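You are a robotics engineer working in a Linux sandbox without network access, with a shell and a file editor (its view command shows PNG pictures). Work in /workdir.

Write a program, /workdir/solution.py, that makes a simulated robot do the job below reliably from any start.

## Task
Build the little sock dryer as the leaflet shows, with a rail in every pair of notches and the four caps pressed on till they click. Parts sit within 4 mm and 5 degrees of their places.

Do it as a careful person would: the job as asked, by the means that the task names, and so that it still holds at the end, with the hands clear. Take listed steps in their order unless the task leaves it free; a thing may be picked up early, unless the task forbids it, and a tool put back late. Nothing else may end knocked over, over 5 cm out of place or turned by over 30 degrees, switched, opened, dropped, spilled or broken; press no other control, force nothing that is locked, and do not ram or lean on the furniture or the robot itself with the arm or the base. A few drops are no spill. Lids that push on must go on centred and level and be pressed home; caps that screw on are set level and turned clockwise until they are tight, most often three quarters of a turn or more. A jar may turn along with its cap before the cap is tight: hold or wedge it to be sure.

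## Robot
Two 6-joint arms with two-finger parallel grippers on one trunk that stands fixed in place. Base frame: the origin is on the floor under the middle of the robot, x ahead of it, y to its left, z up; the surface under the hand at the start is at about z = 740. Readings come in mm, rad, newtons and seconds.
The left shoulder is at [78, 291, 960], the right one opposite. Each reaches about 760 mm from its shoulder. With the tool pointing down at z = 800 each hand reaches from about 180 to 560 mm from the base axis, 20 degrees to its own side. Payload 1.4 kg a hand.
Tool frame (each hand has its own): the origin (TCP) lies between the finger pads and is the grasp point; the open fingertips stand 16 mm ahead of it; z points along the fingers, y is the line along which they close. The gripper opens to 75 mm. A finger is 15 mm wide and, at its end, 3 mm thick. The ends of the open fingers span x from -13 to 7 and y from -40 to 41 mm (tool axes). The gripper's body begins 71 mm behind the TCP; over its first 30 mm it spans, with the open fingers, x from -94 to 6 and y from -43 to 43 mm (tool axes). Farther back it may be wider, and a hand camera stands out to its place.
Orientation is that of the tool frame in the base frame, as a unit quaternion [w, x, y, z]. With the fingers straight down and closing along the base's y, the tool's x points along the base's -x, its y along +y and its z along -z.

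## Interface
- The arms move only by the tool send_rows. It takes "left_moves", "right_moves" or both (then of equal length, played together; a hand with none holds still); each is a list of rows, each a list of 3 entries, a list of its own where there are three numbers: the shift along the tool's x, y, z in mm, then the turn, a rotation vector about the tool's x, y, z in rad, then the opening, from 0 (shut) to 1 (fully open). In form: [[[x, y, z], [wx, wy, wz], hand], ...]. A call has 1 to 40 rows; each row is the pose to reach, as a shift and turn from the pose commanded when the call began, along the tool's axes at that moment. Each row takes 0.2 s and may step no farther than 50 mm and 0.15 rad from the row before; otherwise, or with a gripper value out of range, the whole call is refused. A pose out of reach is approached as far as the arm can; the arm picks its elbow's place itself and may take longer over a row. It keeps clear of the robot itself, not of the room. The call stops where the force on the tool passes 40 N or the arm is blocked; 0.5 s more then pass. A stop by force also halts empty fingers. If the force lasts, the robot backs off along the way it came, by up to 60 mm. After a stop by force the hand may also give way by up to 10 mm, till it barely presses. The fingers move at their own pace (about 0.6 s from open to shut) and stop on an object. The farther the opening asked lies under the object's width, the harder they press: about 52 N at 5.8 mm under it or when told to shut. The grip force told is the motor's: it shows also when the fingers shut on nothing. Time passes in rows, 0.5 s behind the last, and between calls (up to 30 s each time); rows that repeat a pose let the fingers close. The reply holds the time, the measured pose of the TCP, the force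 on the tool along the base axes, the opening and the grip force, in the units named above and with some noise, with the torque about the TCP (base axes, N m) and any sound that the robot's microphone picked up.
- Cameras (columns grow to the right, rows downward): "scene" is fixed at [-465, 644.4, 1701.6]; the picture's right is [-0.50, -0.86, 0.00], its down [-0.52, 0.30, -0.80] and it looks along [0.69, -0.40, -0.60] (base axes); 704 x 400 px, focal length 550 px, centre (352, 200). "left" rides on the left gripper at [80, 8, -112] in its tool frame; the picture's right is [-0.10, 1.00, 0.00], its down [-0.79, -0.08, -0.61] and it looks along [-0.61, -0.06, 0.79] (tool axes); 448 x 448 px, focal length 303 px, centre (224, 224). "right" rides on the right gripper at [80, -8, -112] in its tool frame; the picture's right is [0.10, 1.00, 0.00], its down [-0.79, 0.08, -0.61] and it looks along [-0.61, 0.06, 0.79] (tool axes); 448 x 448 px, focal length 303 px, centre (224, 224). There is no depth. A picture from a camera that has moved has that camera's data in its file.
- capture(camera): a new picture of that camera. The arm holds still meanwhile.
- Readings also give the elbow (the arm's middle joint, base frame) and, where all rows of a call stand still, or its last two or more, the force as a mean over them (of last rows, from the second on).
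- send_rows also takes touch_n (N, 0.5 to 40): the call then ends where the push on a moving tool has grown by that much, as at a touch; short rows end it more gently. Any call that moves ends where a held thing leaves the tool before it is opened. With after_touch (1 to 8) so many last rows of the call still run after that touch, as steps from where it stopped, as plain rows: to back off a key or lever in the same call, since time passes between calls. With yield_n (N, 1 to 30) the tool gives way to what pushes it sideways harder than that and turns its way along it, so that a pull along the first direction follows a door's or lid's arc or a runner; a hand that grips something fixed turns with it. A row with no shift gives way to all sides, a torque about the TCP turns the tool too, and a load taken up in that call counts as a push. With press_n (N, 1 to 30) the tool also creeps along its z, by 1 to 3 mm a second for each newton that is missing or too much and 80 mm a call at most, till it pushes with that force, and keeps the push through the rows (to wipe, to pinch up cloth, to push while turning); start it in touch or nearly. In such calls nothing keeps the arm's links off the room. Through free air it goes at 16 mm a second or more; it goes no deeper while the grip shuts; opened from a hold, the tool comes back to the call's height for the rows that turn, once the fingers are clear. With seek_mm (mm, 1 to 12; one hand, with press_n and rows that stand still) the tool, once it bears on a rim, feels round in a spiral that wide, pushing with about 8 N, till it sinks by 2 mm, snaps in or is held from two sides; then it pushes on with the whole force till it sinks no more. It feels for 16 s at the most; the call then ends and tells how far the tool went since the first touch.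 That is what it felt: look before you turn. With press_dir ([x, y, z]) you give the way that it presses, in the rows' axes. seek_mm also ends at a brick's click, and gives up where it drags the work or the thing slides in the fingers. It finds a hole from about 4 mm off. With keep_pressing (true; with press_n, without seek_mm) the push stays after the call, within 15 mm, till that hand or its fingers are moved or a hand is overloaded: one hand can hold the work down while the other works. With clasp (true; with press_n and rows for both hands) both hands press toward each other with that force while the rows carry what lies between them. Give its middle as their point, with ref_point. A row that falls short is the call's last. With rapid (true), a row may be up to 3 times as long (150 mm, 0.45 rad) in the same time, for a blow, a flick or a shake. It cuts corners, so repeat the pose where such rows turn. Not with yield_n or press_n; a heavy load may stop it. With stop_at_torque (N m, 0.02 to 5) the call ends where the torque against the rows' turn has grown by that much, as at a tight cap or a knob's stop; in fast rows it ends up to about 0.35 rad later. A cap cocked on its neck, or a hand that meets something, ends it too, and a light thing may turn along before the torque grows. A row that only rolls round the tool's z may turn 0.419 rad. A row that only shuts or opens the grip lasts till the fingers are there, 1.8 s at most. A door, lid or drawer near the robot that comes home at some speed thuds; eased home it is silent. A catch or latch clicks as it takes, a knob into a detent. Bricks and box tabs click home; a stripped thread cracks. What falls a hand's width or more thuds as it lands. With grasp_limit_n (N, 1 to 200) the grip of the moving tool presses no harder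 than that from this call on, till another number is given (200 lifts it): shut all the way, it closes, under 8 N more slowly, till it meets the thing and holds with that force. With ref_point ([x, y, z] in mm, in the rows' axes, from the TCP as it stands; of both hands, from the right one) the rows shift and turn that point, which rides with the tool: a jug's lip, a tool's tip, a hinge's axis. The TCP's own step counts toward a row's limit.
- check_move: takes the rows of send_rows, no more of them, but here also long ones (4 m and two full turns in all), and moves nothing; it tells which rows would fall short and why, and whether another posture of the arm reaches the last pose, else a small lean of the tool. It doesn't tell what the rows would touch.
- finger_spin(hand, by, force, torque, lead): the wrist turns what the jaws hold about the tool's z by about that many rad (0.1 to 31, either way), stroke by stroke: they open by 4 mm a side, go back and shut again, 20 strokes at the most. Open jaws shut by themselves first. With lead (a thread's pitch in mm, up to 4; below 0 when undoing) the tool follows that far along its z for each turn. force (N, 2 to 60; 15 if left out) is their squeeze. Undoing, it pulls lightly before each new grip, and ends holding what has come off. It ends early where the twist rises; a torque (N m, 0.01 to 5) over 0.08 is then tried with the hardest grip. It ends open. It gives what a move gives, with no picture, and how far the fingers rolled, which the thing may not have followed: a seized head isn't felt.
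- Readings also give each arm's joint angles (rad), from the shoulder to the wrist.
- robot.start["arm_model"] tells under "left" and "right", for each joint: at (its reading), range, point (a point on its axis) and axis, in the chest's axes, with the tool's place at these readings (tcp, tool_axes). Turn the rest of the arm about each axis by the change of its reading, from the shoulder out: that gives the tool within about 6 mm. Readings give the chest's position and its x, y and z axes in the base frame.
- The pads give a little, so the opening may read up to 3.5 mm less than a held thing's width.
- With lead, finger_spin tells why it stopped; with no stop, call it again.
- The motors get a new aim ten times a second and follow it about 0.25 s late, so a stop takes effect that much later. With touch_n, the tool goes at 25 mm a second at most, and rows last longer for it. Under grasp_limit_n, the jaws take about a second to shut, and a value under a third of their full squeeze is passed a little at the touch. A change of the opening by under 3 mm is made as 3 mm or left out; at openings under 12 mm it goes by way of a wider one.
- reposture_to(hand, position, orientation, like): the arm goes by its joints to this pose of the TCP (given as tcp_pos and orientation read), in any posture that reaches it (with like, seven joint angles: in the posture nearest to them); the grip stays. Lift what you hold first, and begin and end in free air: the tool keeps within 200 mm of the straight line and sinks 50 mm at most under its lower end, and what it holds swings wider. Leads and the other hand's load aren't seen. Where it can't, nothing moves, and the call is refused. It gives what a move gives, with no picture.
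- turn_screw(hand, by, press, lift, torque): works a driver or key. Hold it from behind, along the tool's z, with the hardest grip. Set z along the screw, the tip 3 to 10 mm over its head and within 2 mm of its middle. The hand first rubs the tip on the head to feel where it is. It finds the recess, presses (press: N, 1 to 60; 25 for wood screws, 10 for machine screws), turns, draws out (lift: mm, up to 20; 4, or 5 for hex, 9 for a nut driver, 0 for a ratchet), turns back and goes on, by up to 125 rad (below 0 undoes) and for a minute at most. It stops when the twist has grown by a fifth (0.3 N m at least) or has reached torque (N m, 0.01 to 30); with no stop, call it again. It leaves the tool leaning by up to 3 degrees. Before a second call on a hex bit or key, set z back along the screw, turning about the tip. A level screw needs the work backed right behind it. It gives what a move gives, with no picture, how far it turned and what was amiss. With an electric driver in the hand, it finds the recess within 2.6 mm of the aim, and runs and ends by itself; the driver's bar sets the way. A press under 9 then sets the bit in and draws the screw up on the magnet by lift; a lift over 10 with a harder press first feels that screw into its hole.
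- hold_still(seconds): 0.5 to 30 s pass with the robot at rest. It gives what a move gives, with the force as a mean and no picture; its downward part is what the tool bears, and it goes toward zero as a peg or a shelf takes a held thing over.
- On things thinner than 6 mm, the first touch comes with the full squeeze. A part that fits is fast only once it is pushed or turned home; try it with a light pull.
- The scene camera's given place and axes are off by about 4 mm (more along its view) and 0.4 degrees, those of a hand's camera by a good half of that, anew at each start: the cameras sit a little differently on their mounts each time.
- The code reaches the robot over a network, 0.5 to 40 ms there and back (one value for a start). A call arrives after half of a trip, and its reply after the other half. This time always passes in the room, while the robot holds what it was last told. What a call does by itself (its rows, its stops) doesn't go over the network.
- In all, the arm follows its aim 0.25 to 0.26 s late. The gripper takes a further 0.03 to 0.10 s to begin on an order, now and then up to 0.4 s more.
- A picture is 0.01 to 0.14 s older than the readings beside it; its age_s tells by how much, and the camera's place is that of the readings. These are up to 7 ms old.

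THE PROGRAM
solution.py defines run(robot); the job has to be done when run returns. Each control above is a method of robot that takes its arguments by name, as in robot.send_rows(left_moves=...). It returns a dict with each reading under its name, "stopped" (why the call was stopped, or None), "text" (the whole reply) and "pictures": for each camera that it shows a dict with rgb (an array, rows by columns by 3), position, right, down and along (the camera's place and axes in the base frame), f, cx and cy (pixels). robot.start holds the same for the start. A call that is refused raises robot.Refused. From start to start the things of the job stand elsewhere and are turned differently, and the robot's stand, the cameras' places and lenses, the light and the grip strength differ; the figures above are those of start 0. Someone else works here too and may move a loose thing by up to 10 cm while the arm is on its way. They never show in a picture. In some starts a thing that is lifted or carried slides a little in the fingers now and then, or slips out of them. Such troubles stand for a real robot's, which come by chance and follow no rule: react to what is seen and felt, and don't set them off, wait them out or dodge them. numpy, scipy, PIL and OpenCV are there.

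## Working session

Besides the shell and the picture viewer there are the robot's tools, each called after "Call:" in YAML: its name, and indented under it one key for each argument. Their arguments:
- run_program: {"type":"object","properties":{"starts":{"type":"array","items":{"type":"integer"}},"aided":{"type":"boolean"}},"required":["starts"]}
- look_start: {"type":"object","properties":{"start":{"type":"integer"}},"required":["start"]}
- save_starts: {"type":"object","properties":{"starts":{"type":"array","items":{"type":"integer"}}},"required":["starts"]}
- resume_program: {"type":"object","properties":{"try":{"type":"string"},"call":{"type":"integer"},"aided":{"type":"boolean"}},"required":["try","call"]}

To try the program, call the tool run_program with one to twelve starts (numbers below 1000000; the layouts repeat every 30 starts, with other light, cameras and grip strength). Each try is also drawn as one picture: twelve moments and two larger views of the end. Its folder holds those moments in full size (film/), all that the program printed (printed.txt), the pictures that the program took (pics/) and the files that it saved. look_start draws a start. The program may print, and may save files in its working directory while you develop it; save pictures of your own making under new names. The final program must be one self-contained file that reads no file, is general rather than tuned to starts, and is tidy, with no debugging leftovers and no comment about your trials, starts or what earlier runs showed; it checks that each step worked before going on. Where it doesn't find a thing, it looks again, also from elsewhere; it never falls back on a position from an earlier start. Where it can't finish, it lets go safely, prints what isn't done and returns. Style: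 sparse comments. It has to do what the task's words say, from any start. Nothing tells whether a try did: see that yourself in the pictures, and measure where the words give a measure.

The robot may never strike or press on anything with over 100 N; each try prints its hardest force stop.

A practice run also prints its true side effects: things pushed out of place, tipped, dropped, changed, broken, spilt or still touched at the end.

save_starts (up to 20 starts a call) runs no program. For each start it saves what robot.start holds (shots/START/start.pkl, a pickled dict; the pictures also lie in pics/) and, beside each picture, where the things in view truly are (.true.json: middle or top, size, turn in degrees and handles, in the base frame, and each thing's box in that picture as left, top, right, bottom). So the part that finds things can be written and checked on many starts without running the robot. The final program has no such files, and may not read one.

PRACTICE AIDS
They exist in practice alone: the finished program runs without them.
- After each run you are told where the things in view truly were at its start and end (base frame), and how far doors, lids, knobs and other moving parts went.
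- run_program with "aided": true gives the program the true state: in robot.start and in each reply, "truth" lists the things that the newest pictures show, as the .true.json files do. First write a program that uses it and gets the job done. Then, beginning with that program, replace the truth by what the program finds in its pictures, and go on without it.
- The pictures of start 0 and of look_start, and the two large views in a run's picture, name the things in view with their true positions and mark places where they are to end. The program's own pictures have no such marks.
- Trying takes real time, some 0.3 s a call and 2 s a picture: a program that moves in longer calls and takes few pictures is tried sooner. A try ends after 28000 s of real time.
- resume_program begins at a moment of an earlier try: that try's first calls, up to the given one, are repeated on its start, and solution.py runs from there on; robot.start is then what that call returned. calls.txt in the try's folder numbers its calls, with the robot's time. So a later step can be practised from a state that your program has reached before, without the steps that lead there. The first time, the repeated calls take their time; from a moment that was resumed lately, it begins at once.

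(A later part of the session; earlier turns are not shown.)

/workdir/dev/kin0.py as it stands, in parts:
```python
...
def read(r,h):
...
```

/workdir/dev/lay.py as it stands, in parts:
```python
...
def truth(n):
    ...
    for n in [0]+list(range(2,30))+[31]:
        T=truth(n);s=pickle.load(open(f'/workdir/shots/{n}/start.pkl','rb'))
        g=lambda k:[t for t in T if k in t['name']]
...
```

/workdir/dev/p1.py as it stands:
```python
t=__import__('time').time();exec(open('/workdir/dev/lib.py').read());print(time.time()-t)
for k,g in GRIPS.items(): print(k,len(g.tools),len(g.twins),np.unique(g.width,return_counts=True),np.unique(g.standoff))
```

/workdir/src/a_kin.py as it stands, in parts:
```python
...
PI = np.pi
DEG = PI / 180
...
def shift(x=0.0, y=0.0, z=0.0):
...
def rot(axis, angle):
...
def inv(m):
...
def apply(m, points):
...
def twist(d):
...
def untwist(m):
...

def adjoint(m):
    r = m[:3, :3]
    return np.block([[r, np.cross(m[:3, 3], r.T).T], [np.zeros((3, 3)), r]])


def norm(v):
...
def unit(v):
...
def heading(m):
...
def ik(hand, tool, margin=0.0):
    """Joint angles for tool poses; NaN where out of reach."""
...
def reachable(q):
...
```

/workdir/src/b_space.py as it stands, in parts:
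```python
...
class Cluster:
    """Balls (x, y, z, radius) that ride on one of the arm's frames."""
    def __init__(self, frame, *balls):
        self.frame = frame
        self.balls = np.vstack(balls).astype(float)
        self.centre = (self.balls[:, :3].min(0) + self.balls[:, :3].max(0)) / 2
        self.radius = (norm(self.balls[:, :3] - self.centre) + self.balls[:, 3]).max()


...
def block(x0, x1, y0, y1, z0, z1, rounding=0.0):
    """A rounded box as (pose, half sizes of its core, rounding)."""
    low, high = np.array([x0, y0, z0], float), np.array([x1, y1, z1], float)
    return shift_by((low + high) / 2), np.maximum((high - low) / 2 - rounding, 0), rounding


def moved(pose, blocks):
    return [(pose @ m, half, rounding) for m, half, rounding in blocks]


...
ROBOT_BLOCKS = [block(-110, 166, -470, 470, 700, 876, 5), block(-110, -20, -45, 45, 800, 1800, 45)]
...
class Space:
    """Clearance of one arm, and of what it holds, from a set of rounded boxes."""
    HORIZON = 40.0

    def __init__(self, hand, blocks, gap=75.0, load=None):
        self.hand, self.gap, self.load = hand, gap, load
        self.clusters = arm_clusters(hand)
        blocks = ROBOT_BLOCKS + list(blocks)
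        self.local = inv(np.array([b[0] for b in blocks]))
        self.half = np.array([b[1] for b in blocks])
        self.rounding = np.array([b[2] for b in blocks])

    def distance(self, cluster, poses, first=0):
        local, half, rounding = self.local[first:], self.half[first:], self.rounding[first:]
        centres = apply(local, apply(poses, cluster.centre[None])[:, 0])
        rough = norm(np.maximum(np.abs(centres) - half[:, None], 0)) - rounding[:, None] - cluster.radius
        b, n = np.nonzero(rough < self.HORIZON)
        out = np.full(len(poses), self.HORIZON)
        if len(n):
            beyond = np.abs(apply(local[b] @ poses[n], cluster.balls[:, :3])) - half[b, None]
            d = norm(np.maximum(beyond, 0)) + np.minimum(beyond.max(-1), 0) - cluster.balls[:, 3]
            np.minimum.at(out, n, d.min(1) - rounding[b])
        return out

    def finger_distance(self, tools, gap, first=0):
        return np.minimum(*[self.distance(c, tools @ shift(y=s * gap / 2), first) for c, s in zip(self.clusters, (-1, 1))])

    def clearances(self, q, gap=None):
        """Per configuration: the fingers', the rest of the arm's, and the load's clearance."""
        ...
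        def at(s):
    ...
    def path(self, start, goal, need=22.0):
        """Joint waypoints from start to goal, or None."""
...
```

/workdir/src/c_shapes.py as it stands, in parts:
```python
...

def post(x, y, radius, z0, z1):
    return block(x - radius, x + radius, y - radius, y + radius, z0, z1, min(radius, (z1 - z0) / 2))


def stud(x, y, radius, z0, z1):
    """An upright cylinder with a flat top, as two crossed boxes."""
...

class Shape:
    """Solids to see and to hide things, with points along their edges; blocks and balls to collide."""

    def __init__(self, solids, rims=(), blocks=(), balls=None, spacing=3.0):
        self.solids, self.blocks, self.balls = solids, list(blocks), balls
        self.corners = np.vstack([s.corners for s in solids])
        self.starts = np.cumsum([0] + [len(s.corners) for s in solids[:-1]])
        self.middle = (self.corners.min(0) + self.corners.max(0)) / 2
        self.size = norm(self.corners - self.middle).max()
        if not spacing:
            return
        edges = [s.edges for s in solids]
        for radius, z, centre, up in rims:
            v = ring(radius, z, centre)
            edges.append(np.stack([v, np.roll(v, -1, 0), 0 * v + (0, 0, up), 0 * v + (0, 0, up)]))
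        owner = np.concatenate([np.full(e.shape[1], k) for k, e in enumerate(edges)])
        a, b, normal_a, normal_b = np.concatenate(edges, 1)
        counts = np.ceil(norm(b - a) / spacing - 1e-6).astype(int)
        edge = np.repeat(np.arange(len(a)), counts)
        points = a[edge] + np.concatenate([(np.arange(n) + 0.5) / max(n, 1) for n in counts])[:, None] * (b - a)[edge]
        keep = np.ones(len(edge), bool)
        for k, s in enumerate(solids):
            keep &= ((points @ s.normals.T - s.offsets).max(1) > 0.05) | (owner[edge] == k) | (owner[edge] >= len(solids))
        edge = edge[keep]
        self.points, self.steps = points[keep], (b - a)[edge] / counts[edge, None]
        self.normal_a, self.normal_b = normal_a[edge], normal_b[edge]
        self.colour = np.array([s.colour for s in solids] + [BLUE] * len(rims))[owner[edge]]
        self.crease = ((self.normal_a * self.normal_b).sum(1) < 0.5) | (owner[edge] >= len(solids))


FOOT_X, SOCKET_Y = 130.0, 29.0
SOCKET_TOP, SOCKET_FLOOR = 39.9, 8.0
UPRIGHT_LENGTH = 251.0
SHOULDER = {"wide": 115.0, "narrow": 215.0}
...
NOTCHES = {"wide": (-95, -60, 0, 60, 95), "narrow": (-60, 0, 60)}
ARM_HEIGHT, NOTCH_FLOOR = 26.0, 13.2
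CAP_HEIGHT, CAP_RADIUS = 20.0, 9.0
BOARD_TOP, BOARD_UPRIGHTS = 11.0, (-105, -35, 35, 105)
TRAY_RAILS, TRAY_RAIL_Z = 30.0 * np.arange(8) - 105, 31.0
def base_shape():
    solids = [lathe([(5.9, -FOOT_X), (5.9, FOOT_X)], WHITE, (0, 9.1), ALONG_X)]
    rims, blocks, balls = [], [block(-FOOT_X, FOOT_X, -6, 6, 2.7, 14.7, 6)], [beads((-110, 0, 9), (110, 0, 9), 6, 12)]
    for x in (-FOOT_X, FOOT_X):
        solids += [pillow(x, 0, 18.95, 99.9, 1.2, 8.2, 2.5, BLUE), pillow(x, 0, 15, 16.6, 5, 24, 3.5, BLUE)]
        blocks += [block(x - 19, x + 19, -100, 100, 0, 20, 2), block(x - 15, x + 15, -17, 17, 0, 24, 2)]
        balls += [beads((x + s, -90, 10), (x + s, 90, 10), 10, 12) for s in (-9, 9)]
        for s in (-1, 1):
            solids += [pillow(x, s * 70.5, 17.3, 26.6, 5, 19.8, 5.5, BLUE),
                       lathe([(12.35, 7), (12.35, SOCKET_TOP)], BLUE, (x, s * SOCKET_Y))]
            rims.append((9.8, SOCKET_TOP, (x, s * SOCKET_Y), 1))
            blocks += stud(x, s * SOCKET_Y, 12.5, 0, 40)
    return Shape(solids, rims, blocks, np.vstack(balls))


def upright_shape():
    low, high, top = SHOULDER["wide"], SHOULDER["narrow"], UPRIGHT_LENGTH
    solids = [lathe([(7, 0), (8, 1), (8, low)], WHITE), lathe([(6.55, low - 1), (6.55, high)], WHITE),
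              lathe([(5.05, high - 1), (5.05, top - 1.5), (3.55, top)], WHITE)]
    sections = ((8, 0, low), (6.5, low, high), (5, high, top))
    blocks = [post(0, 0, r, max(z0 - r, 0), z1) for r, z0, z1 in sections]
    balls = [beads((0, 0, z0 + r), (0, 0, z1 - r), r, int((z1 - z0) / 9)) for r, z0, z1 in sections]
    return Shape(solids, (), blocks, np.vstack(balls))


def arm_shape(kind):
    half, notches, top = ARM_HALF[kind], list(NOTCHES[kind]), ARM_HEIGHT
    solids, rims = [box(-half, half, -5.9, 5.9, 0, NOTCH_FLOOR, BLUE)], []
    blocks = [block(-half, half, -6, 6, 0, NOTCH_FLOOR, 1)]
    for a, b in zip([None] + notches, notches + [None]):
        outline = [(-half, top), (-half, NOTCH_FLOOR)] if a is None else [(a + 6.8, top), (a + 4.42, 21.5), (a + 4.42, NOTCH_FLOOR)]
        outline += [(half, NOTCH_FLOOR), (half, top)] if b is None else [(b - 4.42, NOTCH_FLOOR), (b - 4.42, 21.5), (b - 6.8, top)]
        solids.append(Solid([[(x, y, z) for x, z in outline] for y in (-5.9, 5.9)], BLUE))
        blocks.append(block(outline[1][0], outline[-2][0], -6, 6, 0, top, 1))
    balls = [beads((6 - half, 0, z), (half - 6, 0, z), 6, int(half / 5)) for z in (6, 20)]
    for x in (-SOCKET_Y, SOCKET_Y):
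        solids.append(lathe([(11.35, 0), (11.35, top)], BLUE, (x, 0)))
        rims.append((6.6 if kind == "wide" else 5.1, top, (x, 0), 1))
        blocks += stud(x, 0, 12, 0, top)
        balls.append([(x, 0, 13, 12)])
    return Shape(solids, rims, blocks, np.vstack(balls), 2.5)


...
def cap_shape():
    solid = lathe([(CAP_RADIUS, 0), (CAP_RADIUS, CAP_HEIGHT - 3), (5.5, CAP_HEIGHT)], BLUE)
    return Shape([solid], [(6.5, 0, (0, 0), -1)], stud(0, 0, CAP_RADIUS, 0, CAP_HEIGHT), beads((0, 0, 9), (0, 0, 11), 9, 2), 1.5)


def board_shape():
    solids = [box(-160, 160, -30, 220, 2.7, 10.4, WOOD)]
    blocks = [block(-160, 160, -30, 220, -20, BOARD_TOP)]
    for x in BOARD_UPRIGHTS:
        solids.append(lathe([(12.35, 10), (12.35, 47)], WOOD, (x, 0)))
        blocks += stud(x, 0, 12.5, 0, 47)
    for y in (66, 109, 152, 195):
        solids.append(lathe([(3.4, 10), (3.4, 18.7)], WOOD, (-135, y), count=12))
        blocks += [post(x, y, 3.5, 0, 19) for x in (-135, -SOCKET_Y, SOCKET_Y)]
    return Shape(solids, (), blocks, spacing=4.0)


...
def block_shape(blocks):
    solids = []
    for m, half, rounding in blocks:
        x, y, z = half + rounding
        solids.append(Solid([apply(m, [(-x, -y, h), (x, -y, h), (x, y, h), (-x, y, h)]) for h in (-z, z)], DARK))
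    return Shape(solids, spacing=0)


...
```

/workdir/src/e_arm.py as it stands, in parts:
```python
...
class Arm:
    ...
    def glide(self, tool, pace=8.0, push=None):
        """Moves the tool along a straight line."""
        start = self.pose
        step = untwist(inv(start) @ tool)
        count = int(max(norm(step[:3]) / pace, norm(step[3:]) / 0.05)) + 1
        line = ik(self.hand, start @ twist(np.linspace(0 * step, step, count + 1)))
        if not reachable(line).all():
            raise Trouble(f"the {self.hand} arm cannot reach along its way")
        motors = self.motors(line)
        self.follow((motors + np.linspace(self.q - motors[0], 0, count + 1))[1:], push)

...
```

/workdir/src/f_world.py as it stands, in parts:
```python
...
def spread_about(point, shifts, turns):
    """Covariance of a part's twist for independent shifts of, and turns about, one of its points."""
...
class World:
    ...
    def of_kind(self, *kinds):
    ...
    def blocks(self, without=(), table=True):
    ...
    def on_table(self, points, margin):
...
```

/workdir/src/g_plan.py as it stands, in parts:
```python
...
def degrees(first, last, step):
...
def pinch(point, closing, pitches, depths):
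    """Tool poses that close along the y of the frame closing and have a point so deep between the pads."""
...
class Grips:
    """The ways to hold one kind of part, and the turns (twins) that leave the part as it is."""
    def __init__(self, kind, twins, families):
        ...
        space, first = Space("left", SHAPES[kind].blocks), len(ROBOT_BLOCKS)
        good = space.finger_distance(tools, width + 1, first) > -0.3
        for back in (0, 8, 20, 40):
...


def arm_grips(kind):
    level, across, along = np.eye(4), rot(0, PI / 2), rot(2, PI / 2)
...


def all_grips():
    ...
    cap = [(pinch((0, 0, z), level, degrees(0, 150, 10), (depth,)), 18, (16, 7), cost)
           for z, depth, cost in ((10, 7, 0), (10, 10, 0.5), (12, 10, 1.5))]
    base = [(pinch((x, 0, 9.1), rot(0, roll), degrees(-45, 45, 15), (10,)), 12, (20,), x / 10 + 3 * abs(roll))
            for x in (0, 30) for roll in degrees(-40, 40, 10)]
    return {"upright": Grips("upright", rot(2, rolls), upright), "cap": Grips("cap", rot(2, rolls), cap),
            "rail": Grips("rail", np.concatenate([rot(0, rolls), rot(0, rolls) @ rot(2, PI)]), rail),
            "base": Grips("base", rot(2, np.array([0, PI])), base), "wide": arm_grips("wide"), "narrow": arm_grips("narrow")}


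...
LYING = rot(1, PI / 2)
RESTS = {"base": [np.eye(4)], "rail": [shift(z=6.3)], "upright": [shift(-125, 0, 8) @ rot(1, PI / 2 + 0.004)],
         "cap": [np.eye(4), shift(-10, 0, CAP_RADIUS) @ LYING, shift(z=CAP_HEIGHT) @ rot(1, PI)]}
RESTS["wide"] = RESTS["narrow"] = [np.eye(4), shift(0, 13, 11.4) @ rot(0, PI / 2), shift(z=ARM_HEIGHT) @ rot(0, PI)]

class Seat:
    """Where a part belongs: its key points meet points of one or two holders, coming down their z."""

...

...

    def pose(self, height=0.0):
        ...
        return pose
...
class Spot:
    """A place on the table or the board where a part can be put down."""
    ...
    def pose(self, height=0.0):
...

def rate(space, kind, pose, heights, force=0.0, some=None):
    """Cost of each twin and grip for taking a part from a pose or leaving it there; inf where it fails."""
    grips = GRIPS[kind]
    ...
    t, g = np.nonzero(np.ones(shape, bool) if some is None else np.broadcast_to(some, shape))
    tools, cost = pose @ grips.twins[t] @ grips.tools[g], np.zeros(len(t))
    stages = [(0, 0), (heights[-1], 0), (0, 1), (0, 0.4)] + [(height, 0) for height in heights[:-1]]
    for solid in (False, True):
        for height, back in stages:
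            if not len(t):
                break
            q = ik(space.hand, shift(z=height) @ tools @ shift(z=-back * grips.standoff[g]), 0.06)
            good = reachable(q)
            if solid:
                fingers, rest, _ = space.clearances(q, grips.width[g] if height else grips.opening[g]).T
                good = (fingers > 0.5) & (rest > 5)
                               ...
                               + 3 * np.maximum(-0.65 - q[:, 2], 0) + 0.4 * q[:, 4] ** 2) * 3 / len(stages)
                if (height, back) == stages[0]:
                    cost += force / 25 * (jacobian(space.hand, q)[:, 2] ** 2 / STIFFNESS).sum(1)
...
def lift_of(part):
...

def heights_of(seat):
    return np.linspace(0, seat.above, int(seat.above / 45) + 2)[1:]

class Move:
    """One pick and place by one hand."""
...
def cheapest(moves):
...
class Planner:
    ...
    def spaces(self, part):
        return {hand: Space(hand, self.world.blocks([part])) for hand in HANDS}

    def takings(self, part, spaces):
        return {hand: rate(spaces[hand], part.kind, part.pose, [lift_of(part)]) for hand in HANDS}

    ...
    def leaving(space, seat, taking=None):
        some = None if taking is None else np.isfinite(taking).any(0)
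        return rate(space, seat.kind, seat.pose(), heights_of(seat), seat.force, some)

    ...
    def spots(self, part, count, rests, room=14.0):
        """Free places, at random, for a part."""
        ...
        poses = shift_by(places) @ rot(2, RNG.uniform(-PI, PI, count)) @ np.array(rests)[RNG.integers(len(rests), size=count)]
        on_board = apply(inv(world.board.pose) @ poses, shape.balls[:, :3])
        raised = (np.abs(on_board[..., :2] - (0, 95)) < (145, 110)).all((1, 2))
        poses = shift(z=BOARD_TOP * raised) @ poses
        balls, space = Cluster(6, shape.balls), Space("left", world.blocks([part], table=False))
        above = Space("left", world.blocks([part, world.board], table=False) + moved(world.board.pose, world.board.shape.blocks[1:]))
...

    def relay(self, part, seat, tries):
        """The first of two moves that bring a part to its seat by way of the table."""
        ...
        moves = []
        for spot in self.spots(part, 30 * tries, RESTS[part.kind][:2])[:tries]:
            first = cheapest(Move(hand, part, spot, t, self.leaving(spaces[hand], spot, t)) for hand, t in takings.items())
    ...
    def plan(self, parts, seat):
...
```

```bash
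cd /workdir; python3 - <<'E'
s=open('src/b_space.py').read()
s=s.replace('''    """A rounded box as (pose, half sizes of its core, rounding)."""''','''    """A rounded box as (pose, half sizes of its core, rounding, whether it is round about its z)."""''')
s=s.replace("np.maximum((high - low) / 2 - rounding, 0), rounding\n","np.maximum((high - low) / 2 - rounding, 0), rounding, False\n\n\ndef stud(x, y, radius, z0, z1, rounding=0.5):\n    return block(x - radius, x + radius, y - radius, y + radius, z0, z1, rounding)[:3] + (True,)\n")
s=s.replace("[(pose @ m, half, rounding) for m, half, rounding in blocks]","[(pose @ b[0],) + b[1:] for b in blocks]")
s=s.replace('''        blocks = ROBOT_BLOCKS + list(blocks)
        self.local = inv(np.array([b[0] for b in blocks]))
        self.half = np.array([b[1] for b in blocks])
        self.rounding = np.array([b[2] for b in blocks])
''','''        poses, self.half, self.rounding, self.round = map(np.array, zip(*ROBOT_BLOCKS, *blocks))
        self.local = inv(poses)
''')
a=s.index("    def distance(self");b=s.index("    def finger_distance")
s=s[:a]+'''    def distance(self, cluster, poses, first=0):
        out = np.full(len(poses), self.HORIZON)
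        centres = apply(self.local[first:], apply(poses, cluster.centre))
        rough = norm(np.maximum(np.abs(centres) - self.half[first:, None], 0)) - self.rounding[first:, None] - cluster.radius
        b, n = np.nonzero(rough < self.HORIZON)
        b += first
        x, y, z = np.moveaxis(np.abs(self.local[b, :3] @ poses[n] @ cluster.points), 1, 0)
        half, turned = self.half[b].T[..., None], self.round[b, None]
        x, y, z = np.where(turned, np.hypot(x, y), x) - half[0], np.where(turned, 0, y) - half[1], z - half[2]
        d = np.sqrt(np.maximum(x, 0) ** 2 + np.maximum(y, 0) ** 2 + np.maximum(z, 0) ** 2)
        d += np.minimum(np.maximum(np.maximum(x, y), z), 0) - cluster.balls[:, 3]
        np.minimum.at(out, n, d.min(1) - self.rounding[b])
        return out

'''+s[b:]
s=s.replace("        self.centre = (self.balls","        self.points = np.c_[self.balls[:, :3], np.ones(len(self.balls))].T\n        self.centre = (self.balls")
open('src/b_space.py','w').write(s)
s=open('src/c_shapes.py').read()
a=s.index("def post(");b=s.index("class Shape:")
s=s[:a]+s[b:]
s=s.replace("blocks += stud(x, s * SOCKET_Y, 12.5, 0, 40)","blocks.append(stud(x, s * SOCKET_Y, 12.5, 0, 40))")
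s=s.replace("[post(0, 0, r, max(z0 - r, 0), z1) for r, z0, z1 in sections]","[stud(0, 0, r, z0, z1) for r, z0, z1 in sections]")
s=s.replace("blocks += stud(x, 0, 12, 0, top)","blocks.append(stud(x, 0, 11.5, 0, top))")
s=s.replace("stud(0, 0, CAP_RADIUS, 0, CAP_HEIGHT),","[stud(0, 0, CAP_RADIUS, 0, CAP_HEIGHT)],")
s=s.replace("blocks += stud(x, 0, 12.5, 0, 47)","blocks.append(stud(x, 0, 12.5, 0, 47))")
s=s.replace("post(x, y, 3.5, 0, 19)","stud(x, y, 3.5, 0, 19)")
s=s.replace("for m, half, rounding in blocks:","for m, half, rounding, _ in blocks:")
open('src/c_shapes.py','w').write(s)
s=open('src/g_plan.py').read()
a=s.index("        good = space.finger_distance(tools, width + 1");b=s.index("def arm_grips")
s=s[:a]+'''        keep = np.flatnonzero(space.finger_distance(tools, width + 1, first) > -0.3)
        for back in (0, 8, 20, 40):
            poses = tools[keep] @ shift(z=-back)
            body = np.min([space.distance(c, poses, first) for c in space.clusters[2:5]], 0)
            keep = keep[(space.finger_distance(poses, opening[keep], first) > 0.7) & (body > 12)]
        standoff, left = np.zeros(len(tools)), keep
        for back in range(24, 73, 8):
            standoff[left] = back
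            left = left[space.finger_distance(tools[left] @ shift(z=-back), width[left], first) < 13]
        keep = np.setdiff1d(keep, left)
        self.tools, self.width, self.opening, self.cost, self.standoff = (a[keep] for a in (tools, width, opening, cost, standoff))
        self.twins = twins


'''+s[b:]
open('src/g_plan.py','w').write(s)
E
python3 dev/p1.py
```

```text
2.526933431625366
upright 254 24 (array([10, 13, 16]), array([103, 115,  36])) [24. 32. 40. 48. 56. 64. 72.]
cap 192 24 (array([18]), array([192])) [32. 40.]
rail 38 48 (array([8]), array([38])) [24. 32. 40.]
base 134 2 (array([12]), array([134])) [24. 32. 40.]
wide 1450 2 (array([ 9.6, 12. , 26. , 26.2]), array([200, 454, 596, 200])) [24. 32. 40. 48. 56. 64. 72.]
narrow 924 2 (array([ 9.6, 12. , 26. ]), array([200, 308, 416])) [24. 32. 40. 48. 56.]
```

```bash
cd /workdir; cat >> src/g_plan.py <<'E'

    def building_site(self):
        """The move that brings the base to where both hands work best, or None if it stands well enough."""
        world, base = self.world, self.world.base
        builder, helper = (min(HANDS, key=lambda hand: norm(ROOT[hand] - p.middle)) for p in (world.board, world.tray))

        def awkwardness(pose):
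            feet = apply(pose, [(-FOOT_X, 0, 0), (FOOT_X, 0, 0)])[:, :2] - ROOT[builder][:2]
            askew = np.abs(unit(feet) @ pose[:2, 0])
            return (((np.maximum(norm(feet) + 130 * askew ** 2 - 450, 0) + np.maximum(380 - norm(feet), 0)) / 60) ** 2).sum() + (
                max(norm(pose[:2, 3] - ROOT[helper][:2]) - 440, 0) / 40) ** 2

        spaces = self.spaces(base)
        takings, now = self.takings(base, spaces), awkwardness(base.pose)
        moves = []
        for spot in sorted(self.spots(base, 30000, RESTS["base"]), key=lambda s: awkwardness(s.final))[:40]:
            for hand, taking in takings.items():
                moves.append(Move(hand, base, spot, taking, self.leaving(spaces[hand], spot, taking)))
                moves[-1].cost = 0.2 * moves[-1].cost + awkwardness(spot.final)
        best = cheapest(moves)
        return best if best and best.cost < now - 1 else None


def leaflet(world):
    """The seats, step by step; those of a step follow from the parts that went in before."""
    def far_first(seats, source):
        root = min(ROOT.values(), key=lambda r: norm(r - source.middle))
        return sorted(seats, key=lambda seat: -norm(seat.pose()[:3, 3] - root))

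    def arms(kind):
        keys, entry = [(-SOCKET_Y, 0, 0), (SOCKET_Y, 0, 0)], UPRIGHT_LENGTH - SHOULDER[kind]
        return [Seat(kind, [(s.part, (0, 0, SHOULDER[kind])) for s in pair], keys, entry, 12) for pair in (sockets[:2], sockets[2:])]

    def rails(pair):
        a, b = (s.part for s in pair)
        way, tops = np.sign(a.pose[:3, 0] @ b.pose[:3, 0]), UPRIGHT_LENGTH - SHOULDER[a.kind]
        return [Seat("rail", [(a, (x, 0, NOTCH_FLOOR + 4)), (b, (way * x, 0, NOTCH_FLOOR + 4))], [(-FOOT_X, 0, 0), (FOOT_X, 0, 0)],
                     ARM_HEIGHT - NOTCH_FLOOR, 10, tops + 15 if x == 0 else None) for x in NOTCHES[a.kind]]

    sockets = [Seat("upright", [(world.base, (x, y, SOCKET_FLOOR))], [(0, 0, 0)], SOCKET_TOP - SOCKET_FLOOR, 14)
               for x in (-FOOT_X, FOOT_X) for y in (-SOCKET_Y, SOCKET_Y)]
    yield from far_first(sockets, world.board)
    wide = arms("wide")
    yield from far_first(wide, world.board)
    yield from far_first(rails(wide), world.tray)
    narrow = arms("narrow")
    yield from far_first(narrow, world.board)
    yield from far_first([Seat("cap", [(s.part, (0, 0, UPRIGHT_LENGTH - CAP_DEPTH))], [(0, 0, 0)], CAP_DEPTH, 30) for s in sockets], world.board)
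    yield from far_first(rails(narrow), world.tray)
E
sed -i 's/^CAP_HEIGHT, CAP_RADIUS = 20.0, 9.0/CAP_HEIGHT, CAP_RADIUS, CAP_DEPTH = 20.0, 9.0, 10.0/' src/c_shapes.py
cat > dev/seed.py <<'E'
sys.path.insert(0,'/workdir/dev')
from lay import truth
def seed(W,n,caps=True,sd=0):
    T=truth(31 if n%30==1 else n%30);g=lambda k:[t for t in T if k in t['name']];flat=lambda s,t:spread_about([0,0,0],[s,s,.1],[.02,.02,t])
    u=np.array([t['centre'] for t in g('upright')]);u=u[np.argsort(u[:,0])];yaw=np.arctan2(*(u[-1]-u[0])[1::-1]);c=u.mean(0)-[35*(len(u)==3),0,0]
    W.board.put(None,shift(c[0],c[1],TABLE)@rot(2,yaw),flat(4,1));b=g('base')[0];W.base.put(None,shift(*b['centre'][:2],TABLE)@rot(2,b['yaw']*DEG),flat(4,1))
    r=np.array([t['centre'] for t in g('rail')]).mean(0);W.tray.put(None,shift(r[0],r[1],TABLE)@rot(2,g('rail')[0]['yaw']*DEG),flat(4,1))
    W.front_edge={8:445,15:495,29:445}.get(n%30,c[0])-245
    for p,x in zip(W.of_kind('upright'),BOARD_UPRIGHTS): p.put(W.board,shift(x,0,11),spread_about([0,0,15],.3,.4))
    for p,y in zip(W.of_kind('rail'),TRAY_RAILS): p.put(W.tray,shift(0,y,TRAY_RAIL_Z),spread_about([0,0,0],[2,.5,.5],.1))
    for kind,ys in(('wide',[195,152]),('narrow',[109,66])):
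        ts=g(kind);ps=W.of_kind(kind)
        for p,t in zip(ps,ts):
            m=shift(*t['centre'])@rot(2,t['yaw']*DEG)@rot(0,PI/2*(t['tilt']>60))@shift(z=-13);p.put(None,m,spread_about([0,0,13],[4,4,2],[2,2,2]))
            l=(inv(W.board.pose)@m)[:3,3];ys=[y for y in ys if abs(y-l[1])+abs(l[0])>6]
        for p,y in zip(ps[len(ts):],ys): p.put(W.board,shift(0,y,11),spread_about([0,0,0],[1,1,.3],[.1,.1,.5]))
    if caps:
        rg=np.random.default_rng(n)
        for p,y in zip(W.of_kind('cap'),(20,80,140,200)): p.put(None,W.board.pose@shift(rg.uniform(-215,-180),y+rg.uniform(-15,15),0)@rot(2,rg.uniform(-3,3))@RESTS['cap'][rg.integers(3)],flat(2,2))
E
cat > dev/p2.py <<'E'
exec(open('/workdir/dev/lib.py').read());exec(open('/workdir/dev/seed.py').read())
def desc(m,t):
    a=m.part.pose@m.from_twin@m.grip;b=m.seat.pose()@m.to_twin@m.grip;ti=lambda x:np.degrees(np.arccos(-x[2,2]))
    return '%s%s%s%.0f(w%.0f,%.0f>%.0f)'%(m.part.kind[0],m.hand[0].upper(),'~' if isinstance(m.seat,Spot) else '',m.cost,m.width,ti(a),ti(b))
for n in map(int,sys.argv[1:]):
    class Rb: start=pickle.load(open(f'/workdir/shots/{n}/start.pkl','rb'))
    W=World(Rb);seed(W,n);P=Planner(W);t=time.time();out=[]
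    for k in range(2):
        m=P.building_site()
        if m: out.append(desc(m,t));W.base.put(None,m.seat.pose(),0)
    out.append('base %s %.0f |'%(W.base.pose[:2,3].round(),heading(W.base.pose)/DEG))
    for seat in leaflet(W):
        parts=[p for p in W.of_kind(seat.kind) if p.seat is None]
        for k in range(4):
            m=P.plan(parts,seat)
            if m is None: break
            out.append(desc(m,t));m.part.put(None,m.seat.pose(),0)
            if m.seat is seat: break
        if m is None or m.seat is not seat: out.append('FAIL-'+seat.kind);seat.part=parts[0];parts[0].put(None,seat.pose(),0)
        else: seat.part=m.part
        seat.part.seat=seat
    print(n,'%.0fs'%(time.time()-t),' '.join(out),flush=True)
E
(python3 dev/p2.py 0 2 3 5 > /tmp/a.txt 2>&1 & python3 dev/p2.py 8 10 17 19 > /tmp/b.txt 2>&1; wait); cat /tmp/a.txt /tmp/b.txt
```

```text
0 142s bL~19(w12,15>15) base [430. 166.] -21 | uL4(w13,50>50) uL5(w13,60>60) uL4(w13,70>70) uR4(w13,40>40) wR8(w12,48>48) wR6(w12,30>30) rL2(w8,12>12) rL2(w8,12>12) rL2(w8,12>12) rL2(w8,12>19) rL5(w8,24>38) nR9(w12,54>54) nR6(w12,36>36) cL9(w18,40>40) cL9(w18,40>40) cL4(w18,20>20) FAIL-cap rL2(w8,24>24) rL2(w8,24>24) rL2(w8,24>24)
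2 126s base [623.   6.] 1 | uL10(w13,100>100) uR9(w13,80>80) uR4(w13,40>40) uR4(w13,50>50) wL~32(w10,52>38) wL10(w26,10>90) wR9(w12,48>48) rR6(w8,66>39) rL13(w8,39>78) rL8(w8,15>90) rL4(w8,39>39) rL4(w8,39>39) nR~35(w10,52>38) nL10(w26,10>90) nR10(w12,48>48) cL24(w18,10>80) cR25(w18,0>90) cL8(w18,40>40) cR9(w18,40>40) rL7(w8,15>90) rL6(w8,19>90) rL5(w8,28>63)
3 139s bL~6(w12,0>0) base [360. 126.] -27 | uL4(w13,50>50) uL3(w13,60>60) uR4(w13,30>30) uR3(w13,30>30) wL14(w10,33>33) wL12(w10,19>19) rL2(w8,0>0) rL2(w8,0>0) rL2(w8,0>0) rL2(w8,0>0) rL3(w8,19>46) nL14(w10,33>33) nR7(w12,24>24) cL11(w18,30>60) FAIL-cap cL~36(w18,30>30) cR10(w18,30>60) FAIL-cap rL2(w8,19>19) rL2(w8,19>19) rL2(w8,28>24)
5 169s base [598.  38.] 2 | uL9(w13,100>100) uR9(w13,80>80) uR4(w13,40>40) uR4(w13,50>50) wR~40(w10,39>51) wR10(w26,0>90) wR8(w12,48>48) rL11(w8,24>63) rL8(w8,0>90) rL8(w8,24>63) rL4(w8,24>38) rL4(w8,39>36) nR~37(w10,39>51) nR11(w26,10>90) nR7(w12,48>48) cR25(w18,0>90) cL~35(w18,50>40) cL19(w18,10>80) cL9(w18,40>40) cR13(w18,20>70) rL7(w8,15>90) rL6(w8,12>75) rL4(w8,39>46)bash:  2728 Killed                     python3 dev/p2.py 8 10 17 19 > /tmp/b.txt 2>&1
```

```bash
cd /workdir; python3 - <<'E'
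s=open('src/b_space.py').read()
s=s.replace('''    HORIZON = 40.0

    def __init__(self, hand, blocks, gap=75.0, load=None):
        self.hand, self.gap, self.load = hand, gap, load
''','''
    def __init__(self, hand, blocks, gap=75.0, load=None, horizon=40.0):
        self.hand, self.gap, self.load, self.horizon = hand, gap, load, horizon
''').replace("self.HORIZON","self.horizon")
s=s.replace("        self.local = inv(poses)\n","""        self.local, self.centres = inv(poses), poses[:, :3, 3]
        self.extent = (np.abs(poses[:, :3, :3]) @ self.half[..., None])[..., 0] + self.rounding[:, None]
""")
a=s.index("        centres = apply(self.local[first:]");b=s.index("        x, y, z = np.moveaxis(np.abs(self.local[b")
s=s[:a]+'''        if not len(poses):
            return out
        centres, reach = apply(poses, cluster.centre), cluster.radius + self.horizon
        apart = np.maximum(centres.min(0) - self.centres, self.centres - centres.max(0)) - self.extent
        near = first + np.flatnonzero(norm(np.maximum(apart[first:], 0)) < reach)
        beyond = np.maximum(np.abs(centres - self.centres[near, None]) - self.extent[near, None], 0)
        b, n = np.nonzero(np.einsum("bnk,bnk->bn", beyond, beyond) < reach ** 2)
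        b = near[b]
'''+s[b:]
s=s.replace("""        out = np.full(len(poses), self.horizon)
        if not len(poses):""","""        if len(poses) > 500:
            return np.concatenate([self.distance(cluster, half, first) for half in np.array_split(poses, 2)])
        out = np.full(len(poses), self.horizon)
        if not len(poses):""")
open('src/b_space.py','w').write(s)
s=open('src/g_plan.py').read()
s=s.replace("Space(hand, self.world.blocks([part])) for hand","Space(hand, self.world.blocks([part]), horizon=18.0) for hand")
s=s.replace('''        on_board = apply(inv(world.board.pose) @ poses, shape.balls[:, :3])
''','''        poses = poses[world.on_table(apply(poses, shape.balls[:, :3]), 18).all(1)]
        on_board = apply(inv(world.board.pose) @ poses, shape.balls[:, :3])
''')
a=s.index("        balls, space = Cluster(6, shape.balls)");b=s.index("    def relay(")
s=s[:a]+'''        others = world.blocks([part, world.board], table=False) + moved(world.board.pose, world.board.shape.blocks[1:])
        plate = moved(world.board.pose, world.board.shape.blocks[:1])
        apart = [Space("left", blocks, horizon=room + 1).distance(Cluster(6, shape.balls), poses) > room for blocks in (others, plate)]
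        return [Spot(part.kind, pose) for pose in poses[apart[0] & (apart[1] | raised)]]

'''+s[b:]
s=s.replace("self.spots(base, 30000,","self.spots(base, 12000,")
s=s.replace("for x in (0, 30) for roll","for x in (0, 30, 60, 90) for roll")
s=s.replace("for z, depth, cost in ((10, 7, 0), (10, 10, 0.5), (12, 10, 1.5))]","for z, depth, cost in ((10, 7, 0), (10, 10, 0.5), (12, 10, 1.5), (8, 10, 1.5), (10, 12.5, 2.5))]")
s=s.replace('''         "cap": [np.eye(4), shift(-10, 0, CAP_RADIUS) @ LYING, shift(z=CAP_HEIGHT) @ rot(1, PI)]}''','''         "cap": [np.eye(4), shift(-10, 0, CAP_RADIUS) @ LYING, shift(z=CAP_HEIGHT) @ rot(1, PI)]}''')
s=s.replace("class Seat:",'''RELAY_RESTS = {kind: rests[:2] for kind, rests in RESTS.items()}
RELAY_RESTS["cap"] += [shift(z=12) @ rot(1, pitch * DEG) @ shift(z=-10) for pitch in (15, 110)]


class Seat:''').replace("\n\n\nRELAY_RESTS =","\nRELAY_RESTS =")
s=s.replace("RESTS[part.kind][:2])[:tries]","RELAY_RESTS[part.kind])[:tries]")
open('src/g_plan.py','w').write(s)
E
python3 -m cProfile -s tottime dev/p2.py 2 2>&1 | head -30
```

```text
2 33s base [623.   6.] 1 | uL10(w13,100>100) uR9(w13,80>80) uR4(w13,40>40) uR4(w13,50>50) wL~32(w10,52>38) wL10(w26,10>90) wR9(w12,48>48) rR6(w8,66>39) rL13(w8,39>78) rL8(w8,15>90) rL4(w8,39>39) rL4(w8,39>39) nR~35(w10,52>38) nL10(w26,10>90) nR10(w12,48>48) cL24(w18,10>80) cR23(w18,10>80) cL8(w18,40>40) cR9(w18,40>40) rL7(w8,15>90) rL6(w8,19>90) rL5(w8,28>63)
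         4649432 function calls (4626033 primitive calls) in 37.298 seconds

   Ordered by: internal time

   ncalls  tottime  percall  cumtime  percall filename:lineno(function)
26520/21268   17.086    0.001   22.963    0.001 b_space.py:77(distance)
     7069    1.969    0.000    3.361    0.000 a_kin.py:109(ik)
   131889    1.624    0.000    1.624    0.000 {method 'reduce' of 'numpy.ufunc' objects}
     1618    1.500    0.001   29.152    0.018 g_plan.py:105(rate)
    24844    1.254    0.000    1.275    0.000 a_kin.py:42(apply)
    36800    0.988    0.000    1.311    0.000 a_kin.py:27(rot)
     3602    0.714    0.000    1.872    0.001 a_kin.py:96(frames)
    38685    0.630    0.000    2.224    0.000 a_kin.py:16(shift)
    26458    0.563    0.000    0.706    0.000 _stride_tricks_impl.py:340(_broadcast_to)
    14324    0.558    0.000    0.594    0.000 shape_base.py:380(stack)
    23874    0.543    0.000    0.543    0.000 {built-in method numpy._core._multiarray_umath.c_einsum}
    68423    0.443    0.000    0.643    0.000 numeric.py:1420(normalize_axis_tuple)
    82788    0.391    0.000    0.516    0.000 _twodim_base_impl.py:176(eye)
    34156    0.347    0.000    1.155    0.000 numeric.py:1482(moveaxis)
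    28138    0.342    0.000    0.628    0.000 _linalg.py:2623(norm)
    49372    0.336    0.000    0.336    0.000 {method 'nonzero' of 'numpy.ndarray' objects}
        9    0.328    0.036    0.375    0.042 c_shapes.py:53(__init__)
     2701    0.306    0.000   11.797    0.004 b_space.py:97(finger_distance)
   167313    0.284    0.000    0.284    0.000 {built-in method numpy.zeros}
    38685    0.238    0.000    1.209    0.000 _stride_tricks_impl.py:481(broadcast_arrays)
      751    0.223    0.000    0.223    0.000 {method 'read' of '_io.BufferedReader' objects}
    23874    0.212    0.000    0.212    0.000 {method 'at' of 'numpy.ufunc' objects}
    67/64    0.205    0.003    0.218    0.003 {built-in method _imp.create_dynamic}
    38685    0.194    0.000    0.206    0.000 _stride_tricks_impl.py:413(_broadcast_shape)
```

```bash
cd /workdir; cat > dev/p3.py <<'E'
exec(open('/workdir/dev/lib.py').read());exec(open('/workdir/dev/seed.py').read())
for n in map(int,sys.argv[1:]):
    class Rb: start=pickle.load(open(f'/workdir/shots/{n}/start.pkl','rb'))
    W=World(Rb);seed(W,n);P=Planner(W);b=W.base;G=GRIPS['base'];sp=P.spaces(b)
    for h,t in P.takings(b,sp).items():
        T=(b.pose@G.twins[:,None]@G.tools).reshape(-1,4,4);q=ik(h,T,.06);k=reachable(q);c=sp[h].clearances(q[k],32)
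        print(n,h,np.isfinite(t).sum(),k.sum());print(np.c_[T[k,:3,3],T[k,:3,2],c[:,:2]][:12])
    S=P.spots(b,12000,RESTS['base']);print(len(S),np.array([np.r_[s.final[:2,3],heading(s.final)/DEG] for s in S[:10]]))
E
python3 dev/p3.py 2
```

```text
2 left 0 29
[[584.2    3.51 754.08   0.7    0.25  -0.66  -6.03  18.  ]
 [584.18   4.4  754.32   0.7    0.14  -0.7   -3.34  18.  ]
 [584.17   5.32 754.4    0.71   0.01  -0.71  -0.32  18.  ]
 [585.82   6.64 756.4    0.5   -0.14  -0.85  -2.64  18.  ]
 [584.15   6.24 754.32   0.71  -0.11  -0.7   -3.34  16.91]
 [585.8    7.89 756.06   0.51  -0.29  -0.81  -5.37  18.  ]
 [584.14   7.14 754.08   0.71  -0.23  -0.66  -6.03  14.27]
 [587.92   9.89 756.9    0.27  -0.48  -0.84  -6.7   18.  ]
 [585.78   9.06 755.52   0.51  -0.42  -0.75  -7.71  18.  ]
 [584.12   7.97 753.69   0.71  -0.34  -0.61  -8.33  10.9 ]
 [587.9   11.18 756.     0.27  -0.62  -0.74  -8.72  18.  ]
 [585.76  10.11 754.78   0.51  -0.55  -0.66  -9.61  18.  ]]
2 right 0 29
[[615.88   3.34 756.06   0.49   0.3   -0.81  -5.37  18.  ]
 [615.88   3.34 756.06   0.49   0.3   -0.81  -5.37  18.  ]
 [588.1   -0.4  756.     0.25   0.63  -0.74  -8.72  18.  ]
 [585.92   0.59 754.78   0.49   0.57  -0.66  -9.61  18.  ]
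 [584.23   1.91 753.16   0.7    0.47  -0.54 -10.16   6.9 ]
 [585.91   1.65 755.52   0.49   0.44  -0.75  -7.71  18.  ]
 [584.21   2.67 753.69   0.7    0.37  -0.61  -8.33  10.9 ]
 [585.88   2.82 756.06   0.49   0.3   -0.81  -5.37  18.  ]
 [584.2    3.51 754.08   0.7    0.25  -0.66  -6.03  14.27]
 [585.86   4.06 756.4    0.5    0.16  -0.85  -2.64  18.  ]
 [584.18   4.4  754.32   0.7    0.14  -0.7   -3.34  16.91]
 [584.17   5.32 754.4    0.71   0.01  -0.71  -0.32  18.  ]]
209 [[ 516.48   61.24 -162.88]
 [ 489.64   25.34   23.07]
 [ 491.32   61.66 -122.82]
 [ 531.14   26.83  -19.9 ]
 [ 420.5    65.5    95.08]
 [ 592.72  110.33   -7.78]
 [ 537.52  -10.7   176.25]
 [ 553.01   -5.04  166.71]
 [ 520.43   -8.09    0.66]
 [ 471.34   46.48  113.49]]
```

```bash
cd /workdir; python3 - <<'E'
s=open('src/g_plan.py').read()
a=s.index("    base = [(pinch((x, 0, 9.1)");b=s.index('    return {"upright"')
s=s[:a]+'''    base = [(pinch((x, 0, 9.1), level, degrees(-45, 45, 15), (10,)), 12, (20,), abs(x) / 20) for x in (-60, 0, 60)]
    base += [(pinch((x, y, 33), rot(2, turn), degrees(-45, 45, 15), (10,)), 24.7, (16,), 6)
             for x in (-FOOT_X, FOOT_X) for y in (-SOCKET_Y, SOCKET_Y) for turn in degrees(0, 160, 20)]
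'''+s[b:]
s=s.replace('Grips("base", rot(2, np.array([0, PI])), base)','Grips("base", level[None], base)')
s=s.replace("def rate(space, kind, pose, heights, force=0.0, some=None):","def rate(space, kind, pose, carried, force=0.0, some=None):")
s=s.replace('''for taking a part from a pose or leaving it there; inf where it fails."""''','''to take or leave a part at a pose and hold it at the poses carried; inf where it fails."""''')
s=s.replace('''    tools, cost = pose @ grips.twins[t] @ grips.tools[g], np.zeros(len(t))
    stages = [(0, 0), (heights[-1], 0), (0, 1), (0, 0.4)] + [(height, 0) for height in heights[:-1]]
    for solid in (False, True):
        for height, back in stages:
''','''    tools, cost = grips.twins[t] @ grips.tools[g], np.zeros(len(t))
    stages = [(pose, back, grips.opening) for back in (0, 1, 0.4)] + [(at, 0, grips.width) for at in carried[::-1]]
    for solid in (False, True):
        for k, (at, back, gap) in enumerate(stages):
''').replace("ik(space.hand, shift(z=height) @ tools @","ik(space.hand, at @ tools @").replace("grips.width[g] if height else grips.opening[g]","gap[g]")
s=s.replace("if (height, back) == stages[0]:","if k == 0:")
a=s.index("def heights_of");b=s.index("class Move:")
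s=s[:a]+'''def between(start, end, count):
    step = untwist(inv(start) @ end)
    return start @ twist(np.linspace(0 * step, step, count + 1))


'''+s[b:]
s=s.replace("part.pose, [lift_of(part)])","part.pose, [shift(z=lift_of(part)) @ part.pose])")
s=s.replace("        return rate(space, seat.kind, seat.pose(), heights_of(seat), seat.force, some)","""        heights = np.linspace(0, seat.above, int(seat.above / 45) + 2)[1:]
        return rate(space, seat.kind, seat.pose(), [seat.pose(h) for h in heights], seat.force, some)""")
a=s.index("        spaces = self.spaces(base)\n");b=s.index("def leaflet")
s=s[:a]+'''        spaces, balls, now = self.spaces(base), Cluster(6, base.shape.balls), awkwardness(base.pose)
        around = Space("left", world.blocks([base], table=False), horizon=12.0)
        least, moves = around.distance(balls, base.pose[None])[0] - 0.5, []
        for spot in sorted(self.spots(base, 20000, RESTS["base"]), key=lambda s: awkwardness(s.final)):
            if len(moves) >= 20 or awkwardness(spot.final) > now - 1:
                break
            way = between(base.pose, spot.final, 12)
            if abs(untwist(inv(way[0]) @ way[-1])[5]) < 100 * DEG and around.distance(balls, way).min() > least:
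                for hand, space in spaces.items():
                    taking = rate(space, "base", base.pose, way[3::3])
                    move = Move(hand, base, spot, taking, rate(space, "base", spot.final, [], 0, np.isfinite(taking)))
                    move.cost = 0.1 * move.cost + awkwardness(spot.final)
                    moves += [move] * int(move.cost < np.inf)
        return cheapest(moves)


'''+s[b:]
s=s.replace('"""The move that brings the base to where','"""The move that slides the base to where')
open('src/g_plan.py','w').write(s)
s=open('src/e_arm.py').read()
s=s.replace("line = ik(self.hand, start @ twist(np.linspace(0 * step, step, count + 1)))","line = ik(self.hand, between(start, tool, count))")
open('src/e_arm.py','w').write(s)
s=open('src/g_plan.py').read()
a=s.index("def between");b=s.index("class Move:")
f=s[a:b];s=s[:a]+s[b:];open('src/g_plan.py','w').write(s)
s=open('src/a_kin.py').read();s=s.replace("def adjoint(",f+"def adjoint(");open('src/a_kin.py','w').write(s)
E
(python3 dev/p2.py 0 2 3 5 6 7 > /tmp/a.txt 2>&1 & python3 dev/p2.py 8 10 17 19 25 28 > /tmp/b.txt 2>&1; wait); cat /tmp/a.txt /tmp/b.txt
```

```text
0 23s bL~22(w12,15>15) bL~20(w12,0>0) base [433. 150.] -12 | uL4(w13,50>50) uL5(w13,60>60) uL4(w13,70>70) uR4(w13,40>40) wR10(w12,54>54) wR6(w12,30>30) rL2(w8,12>12) rL2(w8,12>19) rL3(w8,12>46) rL2(w8,12>12) rL2(w8,12>12) nL15(w10,46>46) nR6(w12,30>30) cL10(w18,40>40) cL10(w18,40>40) cL4(w18,20>20) cR~25(w18,50>20) cL10(w18,33>80) rL2(w8,24>24) rL2(w8,24>24) rL2(w8,24>24)
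2 17s bL~10(w25,15>15) base [460.  52.] -68 | uR5(w13,50>50) uR4(w13,40>40) uR4(w13,40>40) uR4(w13,50>50) wR7(w12,42>42) wR6(w12,30>30) rL3(w8,28>28) rL3(w8,15>30) rL4(w8,12>46) rL2(w8,12>19) rL2(w8,12>12) nR7(w12,42>42) nR~29(w10,45>45) nR8(w12,42>42) cL6(w18,30>30) cL7(w18,40>40) cR10(w18,30>60) cR20(w18,15>90) rL3(w8,28>28) rL3(w8,28>28) rL3(w8,28>24)
/workdir/dev/p2.py:3: RuntimeWarning: invalid value encountered in arccos
  a=m.part.pose@m.from_twin@m.grip;b=m.seat.pose()@m.to_twin@m.grip;ti=lambda x:np.degrees(np.arccos(-x[2,2]))
3 19s bL~7(w12,0>0) base [361. 143.] -29 | uL4(w13,50>50) uL3(w13,60>60) uR4(w13,40>40) uR3(w13,30>30) wL14(w10,33>33) wL12(w10,19>20) rL2(w8,0>0) rL2(w8,0>nan) rL2(w8,0>0) rL2(w8,0>0) rL4(w8,19>46) nL14(w10,33>33) nL12(w10,19>20) cL9(w18,30>60) cR15(w18,20>70) cR~27(w18,25>20) cL11(w18,40>50) cR~26(w18,30>40) cL8(w18,50>60) rL2(w8,19>19) rL2(w8,19>19) rL2(w8,28>24)
5 13s bL~17(w25,0>0) base [485.  17.] -22 | uR6(w13,60>60) uR5(w13,50>50) uR4(w13,30>30) uR4(w13,50>50) wR8(w12,48>48) FAIL-wide rL3(w8,39>36) rL4(w8,36>46) rL6(w8,24>63) rL3(w8,24>28) rL3(w8,24>24) nR~28(w12,0>0) nR16(w10,52>52) nR5(w12,24>24) cR14(w18,10>80) cR15(w18,50>50) cL6(w18,40>40) cL14(w18,30>60) rL4(w8,24>38) rL4(w8,24>38) rL3(w8,39>36)
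6 11s bL~15(w25,0>0) bL~12(w12,0>0) base [393.  81.] 104 | uL4(w13,70>70) uR4(w13,40>40) uR3(w13,30>30) uR3(w13,40>40) wL6(w12,30>30) wR6(w12,30>30) rL2(w8,12>12) rL2(w8,12>12) rL3(w8,0>30) rL2(w8,0>0) rL2(w8,12>12) nR9(w12,54>54) nR5(w12,24>24) cL7(w18,10>10) cR14(w18,15>90) cR13(w18,30>60) cR13(w18,15>90) rL2(w8,12>19) rL2(w8,12>19) rL2(w8,12>19)
7 15s bL~5(w12,0>0) bL~4(w12,0>0) base [386.  85.] -42 | uL4(w13,60>60) uR4(w13,40>40) uR3(w13,30>30) uR3(w13,30>30) wR6(w12,30>30) wR7(w12,24>24) rL2(w8,12>12) rL2(w8,12>12) rL3(w8,19>46) rL2(w8,0>0) rL2(w8,0>0) nR5(w12,30>30) nR5(w12,30>30) cL4(w18,20>20) cL9(w18,40>40) cL~21(w18,40>32) cL9(w18,30>80) cL~34(w18,50>20) cL14(w18,25>90) rL2(w8,28>24) rL2(w8,28>24) rL2(w8,28>24)
8 31s bL~3(w12,0>0) base [389.  54.] -56 | uR4(w13,40>40) uR3(w13,30>30) uR3(w13,30>30) uR3(w13,30>30) wR7(w12,36>36) wR~29(w26,25>25) wR9(w26,40>90) rL2(w8,12>12) rL2(w8,12>12) rL3(w8,12>46) rL2(w8,0>15) rL2(w8,12>12) nR6(w12,30>30) nR5(w12,24>24) cL4(w18,20>20) cR12(w18,0>90) cL~32(w18,50>24) cL16(w18,20>90) cR~21(w18,30>40) cR10(w18,20>90) rL2(w8,28>24) rL2(w8,28>24) rL2(w8,28>24)
10 32s bL~21(w25,0>0) bL~18(w12,15>15) base [476.   3.] 166 | uR6(w13,50>50) uR5(w13,50>50) uR3(w13,30>30) uR3(w13,50>50) wR~29(w12,0>0) wL16(w10,52>52) wR6(w12,30>30) rL3(w8,39>36) rL5(w8,0>75) rL4(w8,12>46) rL3(w8,12>19) rL3(w8,12>19) nR~38(w10,45>45) nL18(w10,52>52) nR5(w12,24>24) cR17(w18,20>70) cR15(w18,50>50) cR7(w18,30>30) cR~24(w18,40>50) cR9(w18,10>80) rL4(w8,28>38) rL4(w8,28>38) rL3(w8,28>28)
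17 19s bL~16(w12,0>0) bL~14(w12,0>0) base [398. 156.] -18 | uL4(w13,50>50) uL5(w13,60>60) uL3(w13,60>60) uR3(w13,30>30) wR10(w12,48>48) wR7(w12,24>24) rL2(w8,0>0) rL2(w8,0>0) rL2(w8,0>0) rL2(w8,0>0) rL3(w8,19>46) nR8(w12,48>48) FAIL-narrow cL9(w18,40>40) cR15(w18,20>70) cR~19(w18,20>0) cL9(w18,50>60) cR~24(w18,30>40) cL10(w18,40>70) rL2(w8,19>19) rL2(w8,28>24) rL2(w8,28>24)
19 15s bL~15(w12,15>15) base [436. 139.] 156 | uL5(w13,60>60) uR5(w13,50>50) uR5(w13,50>50) uR4(w13,40>40) wR8(w12,48>48) wR~38(w10,39>39) wL16(w10,52>52) rL2(w8,12>12) rL2(w8,12>12) rL2(w8,12>12) rL2(w8,12>19) rL5(w8,28>38) nR8(w12,48>48) nR6(w12,36>36) cL10(w18,40>40) cL10(w18,40>40) cL~18(w18,40>30) cL7(w18,40>70) cL~22(w18,30>40) cR12(w18,20>90) rL2(w8,28>24) rL2(w8,28>24) rL2(w8,24>24)
25 32s bL~2(w12,0>0) base [400.  43.] 142 | uR4(w13,40>40) uR3(w13,30>30) uR3(w13,30>30) uR3(w13,30>30) wR7(w12,24>24) wR6(w12,24>24) rL2(w8,12>12) rL2(w8,12>12) rL2(w8,12>12) rL2(w8,12>19) rL5(w8,28>38) nR5(w12,30>30) FAIL-narrow cR10(w18,40>40) cR~22(w18,20>0) cR10(w18,30>80) cR~20(w18,10>10) cR10(w18,30>80) cL~22(w18,40>30) cL11(w18,30>80) rL2(w8,28>24) rL2(w8,28>24) rL2(w8,28>24)
/workdir/dev/p2.py:3: RuntimeWarning: invalid value encountered in arccos
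  a=m.part.pose@m.from_twin@m.grip;b=m.seat.pose()@m.to_twin@m.grip;ti=lambda x:np.degrees(np.arccos(-x[2,2]))
28 29s bL~7(w12,0>0) bL~6(w12,0>0) base [350. 101.] -16 | uL4(w13,50>50) uR4(w13,30>30) uR3(w13,30>30) uR2(w13,20>20) wR14(w26,10>90) wL13(w10,19>19) rL2(w8,0>nan) rL2(w8,0>0) rL3(w8,12>46) rL2(w8,0>0) rL2(w8,0>nan) nL14(w10,33>33) nR5(w12,18>18) cL11(w18,40>40) cR~18(w18,30>16) cL7(w18,45>30) cR20(w18,15>90) cR~23(w18,30>40) cR12(w18,20>90) rL2(w8,19>19) rL2(w8,12>19) rL2(w8,19>12)
```

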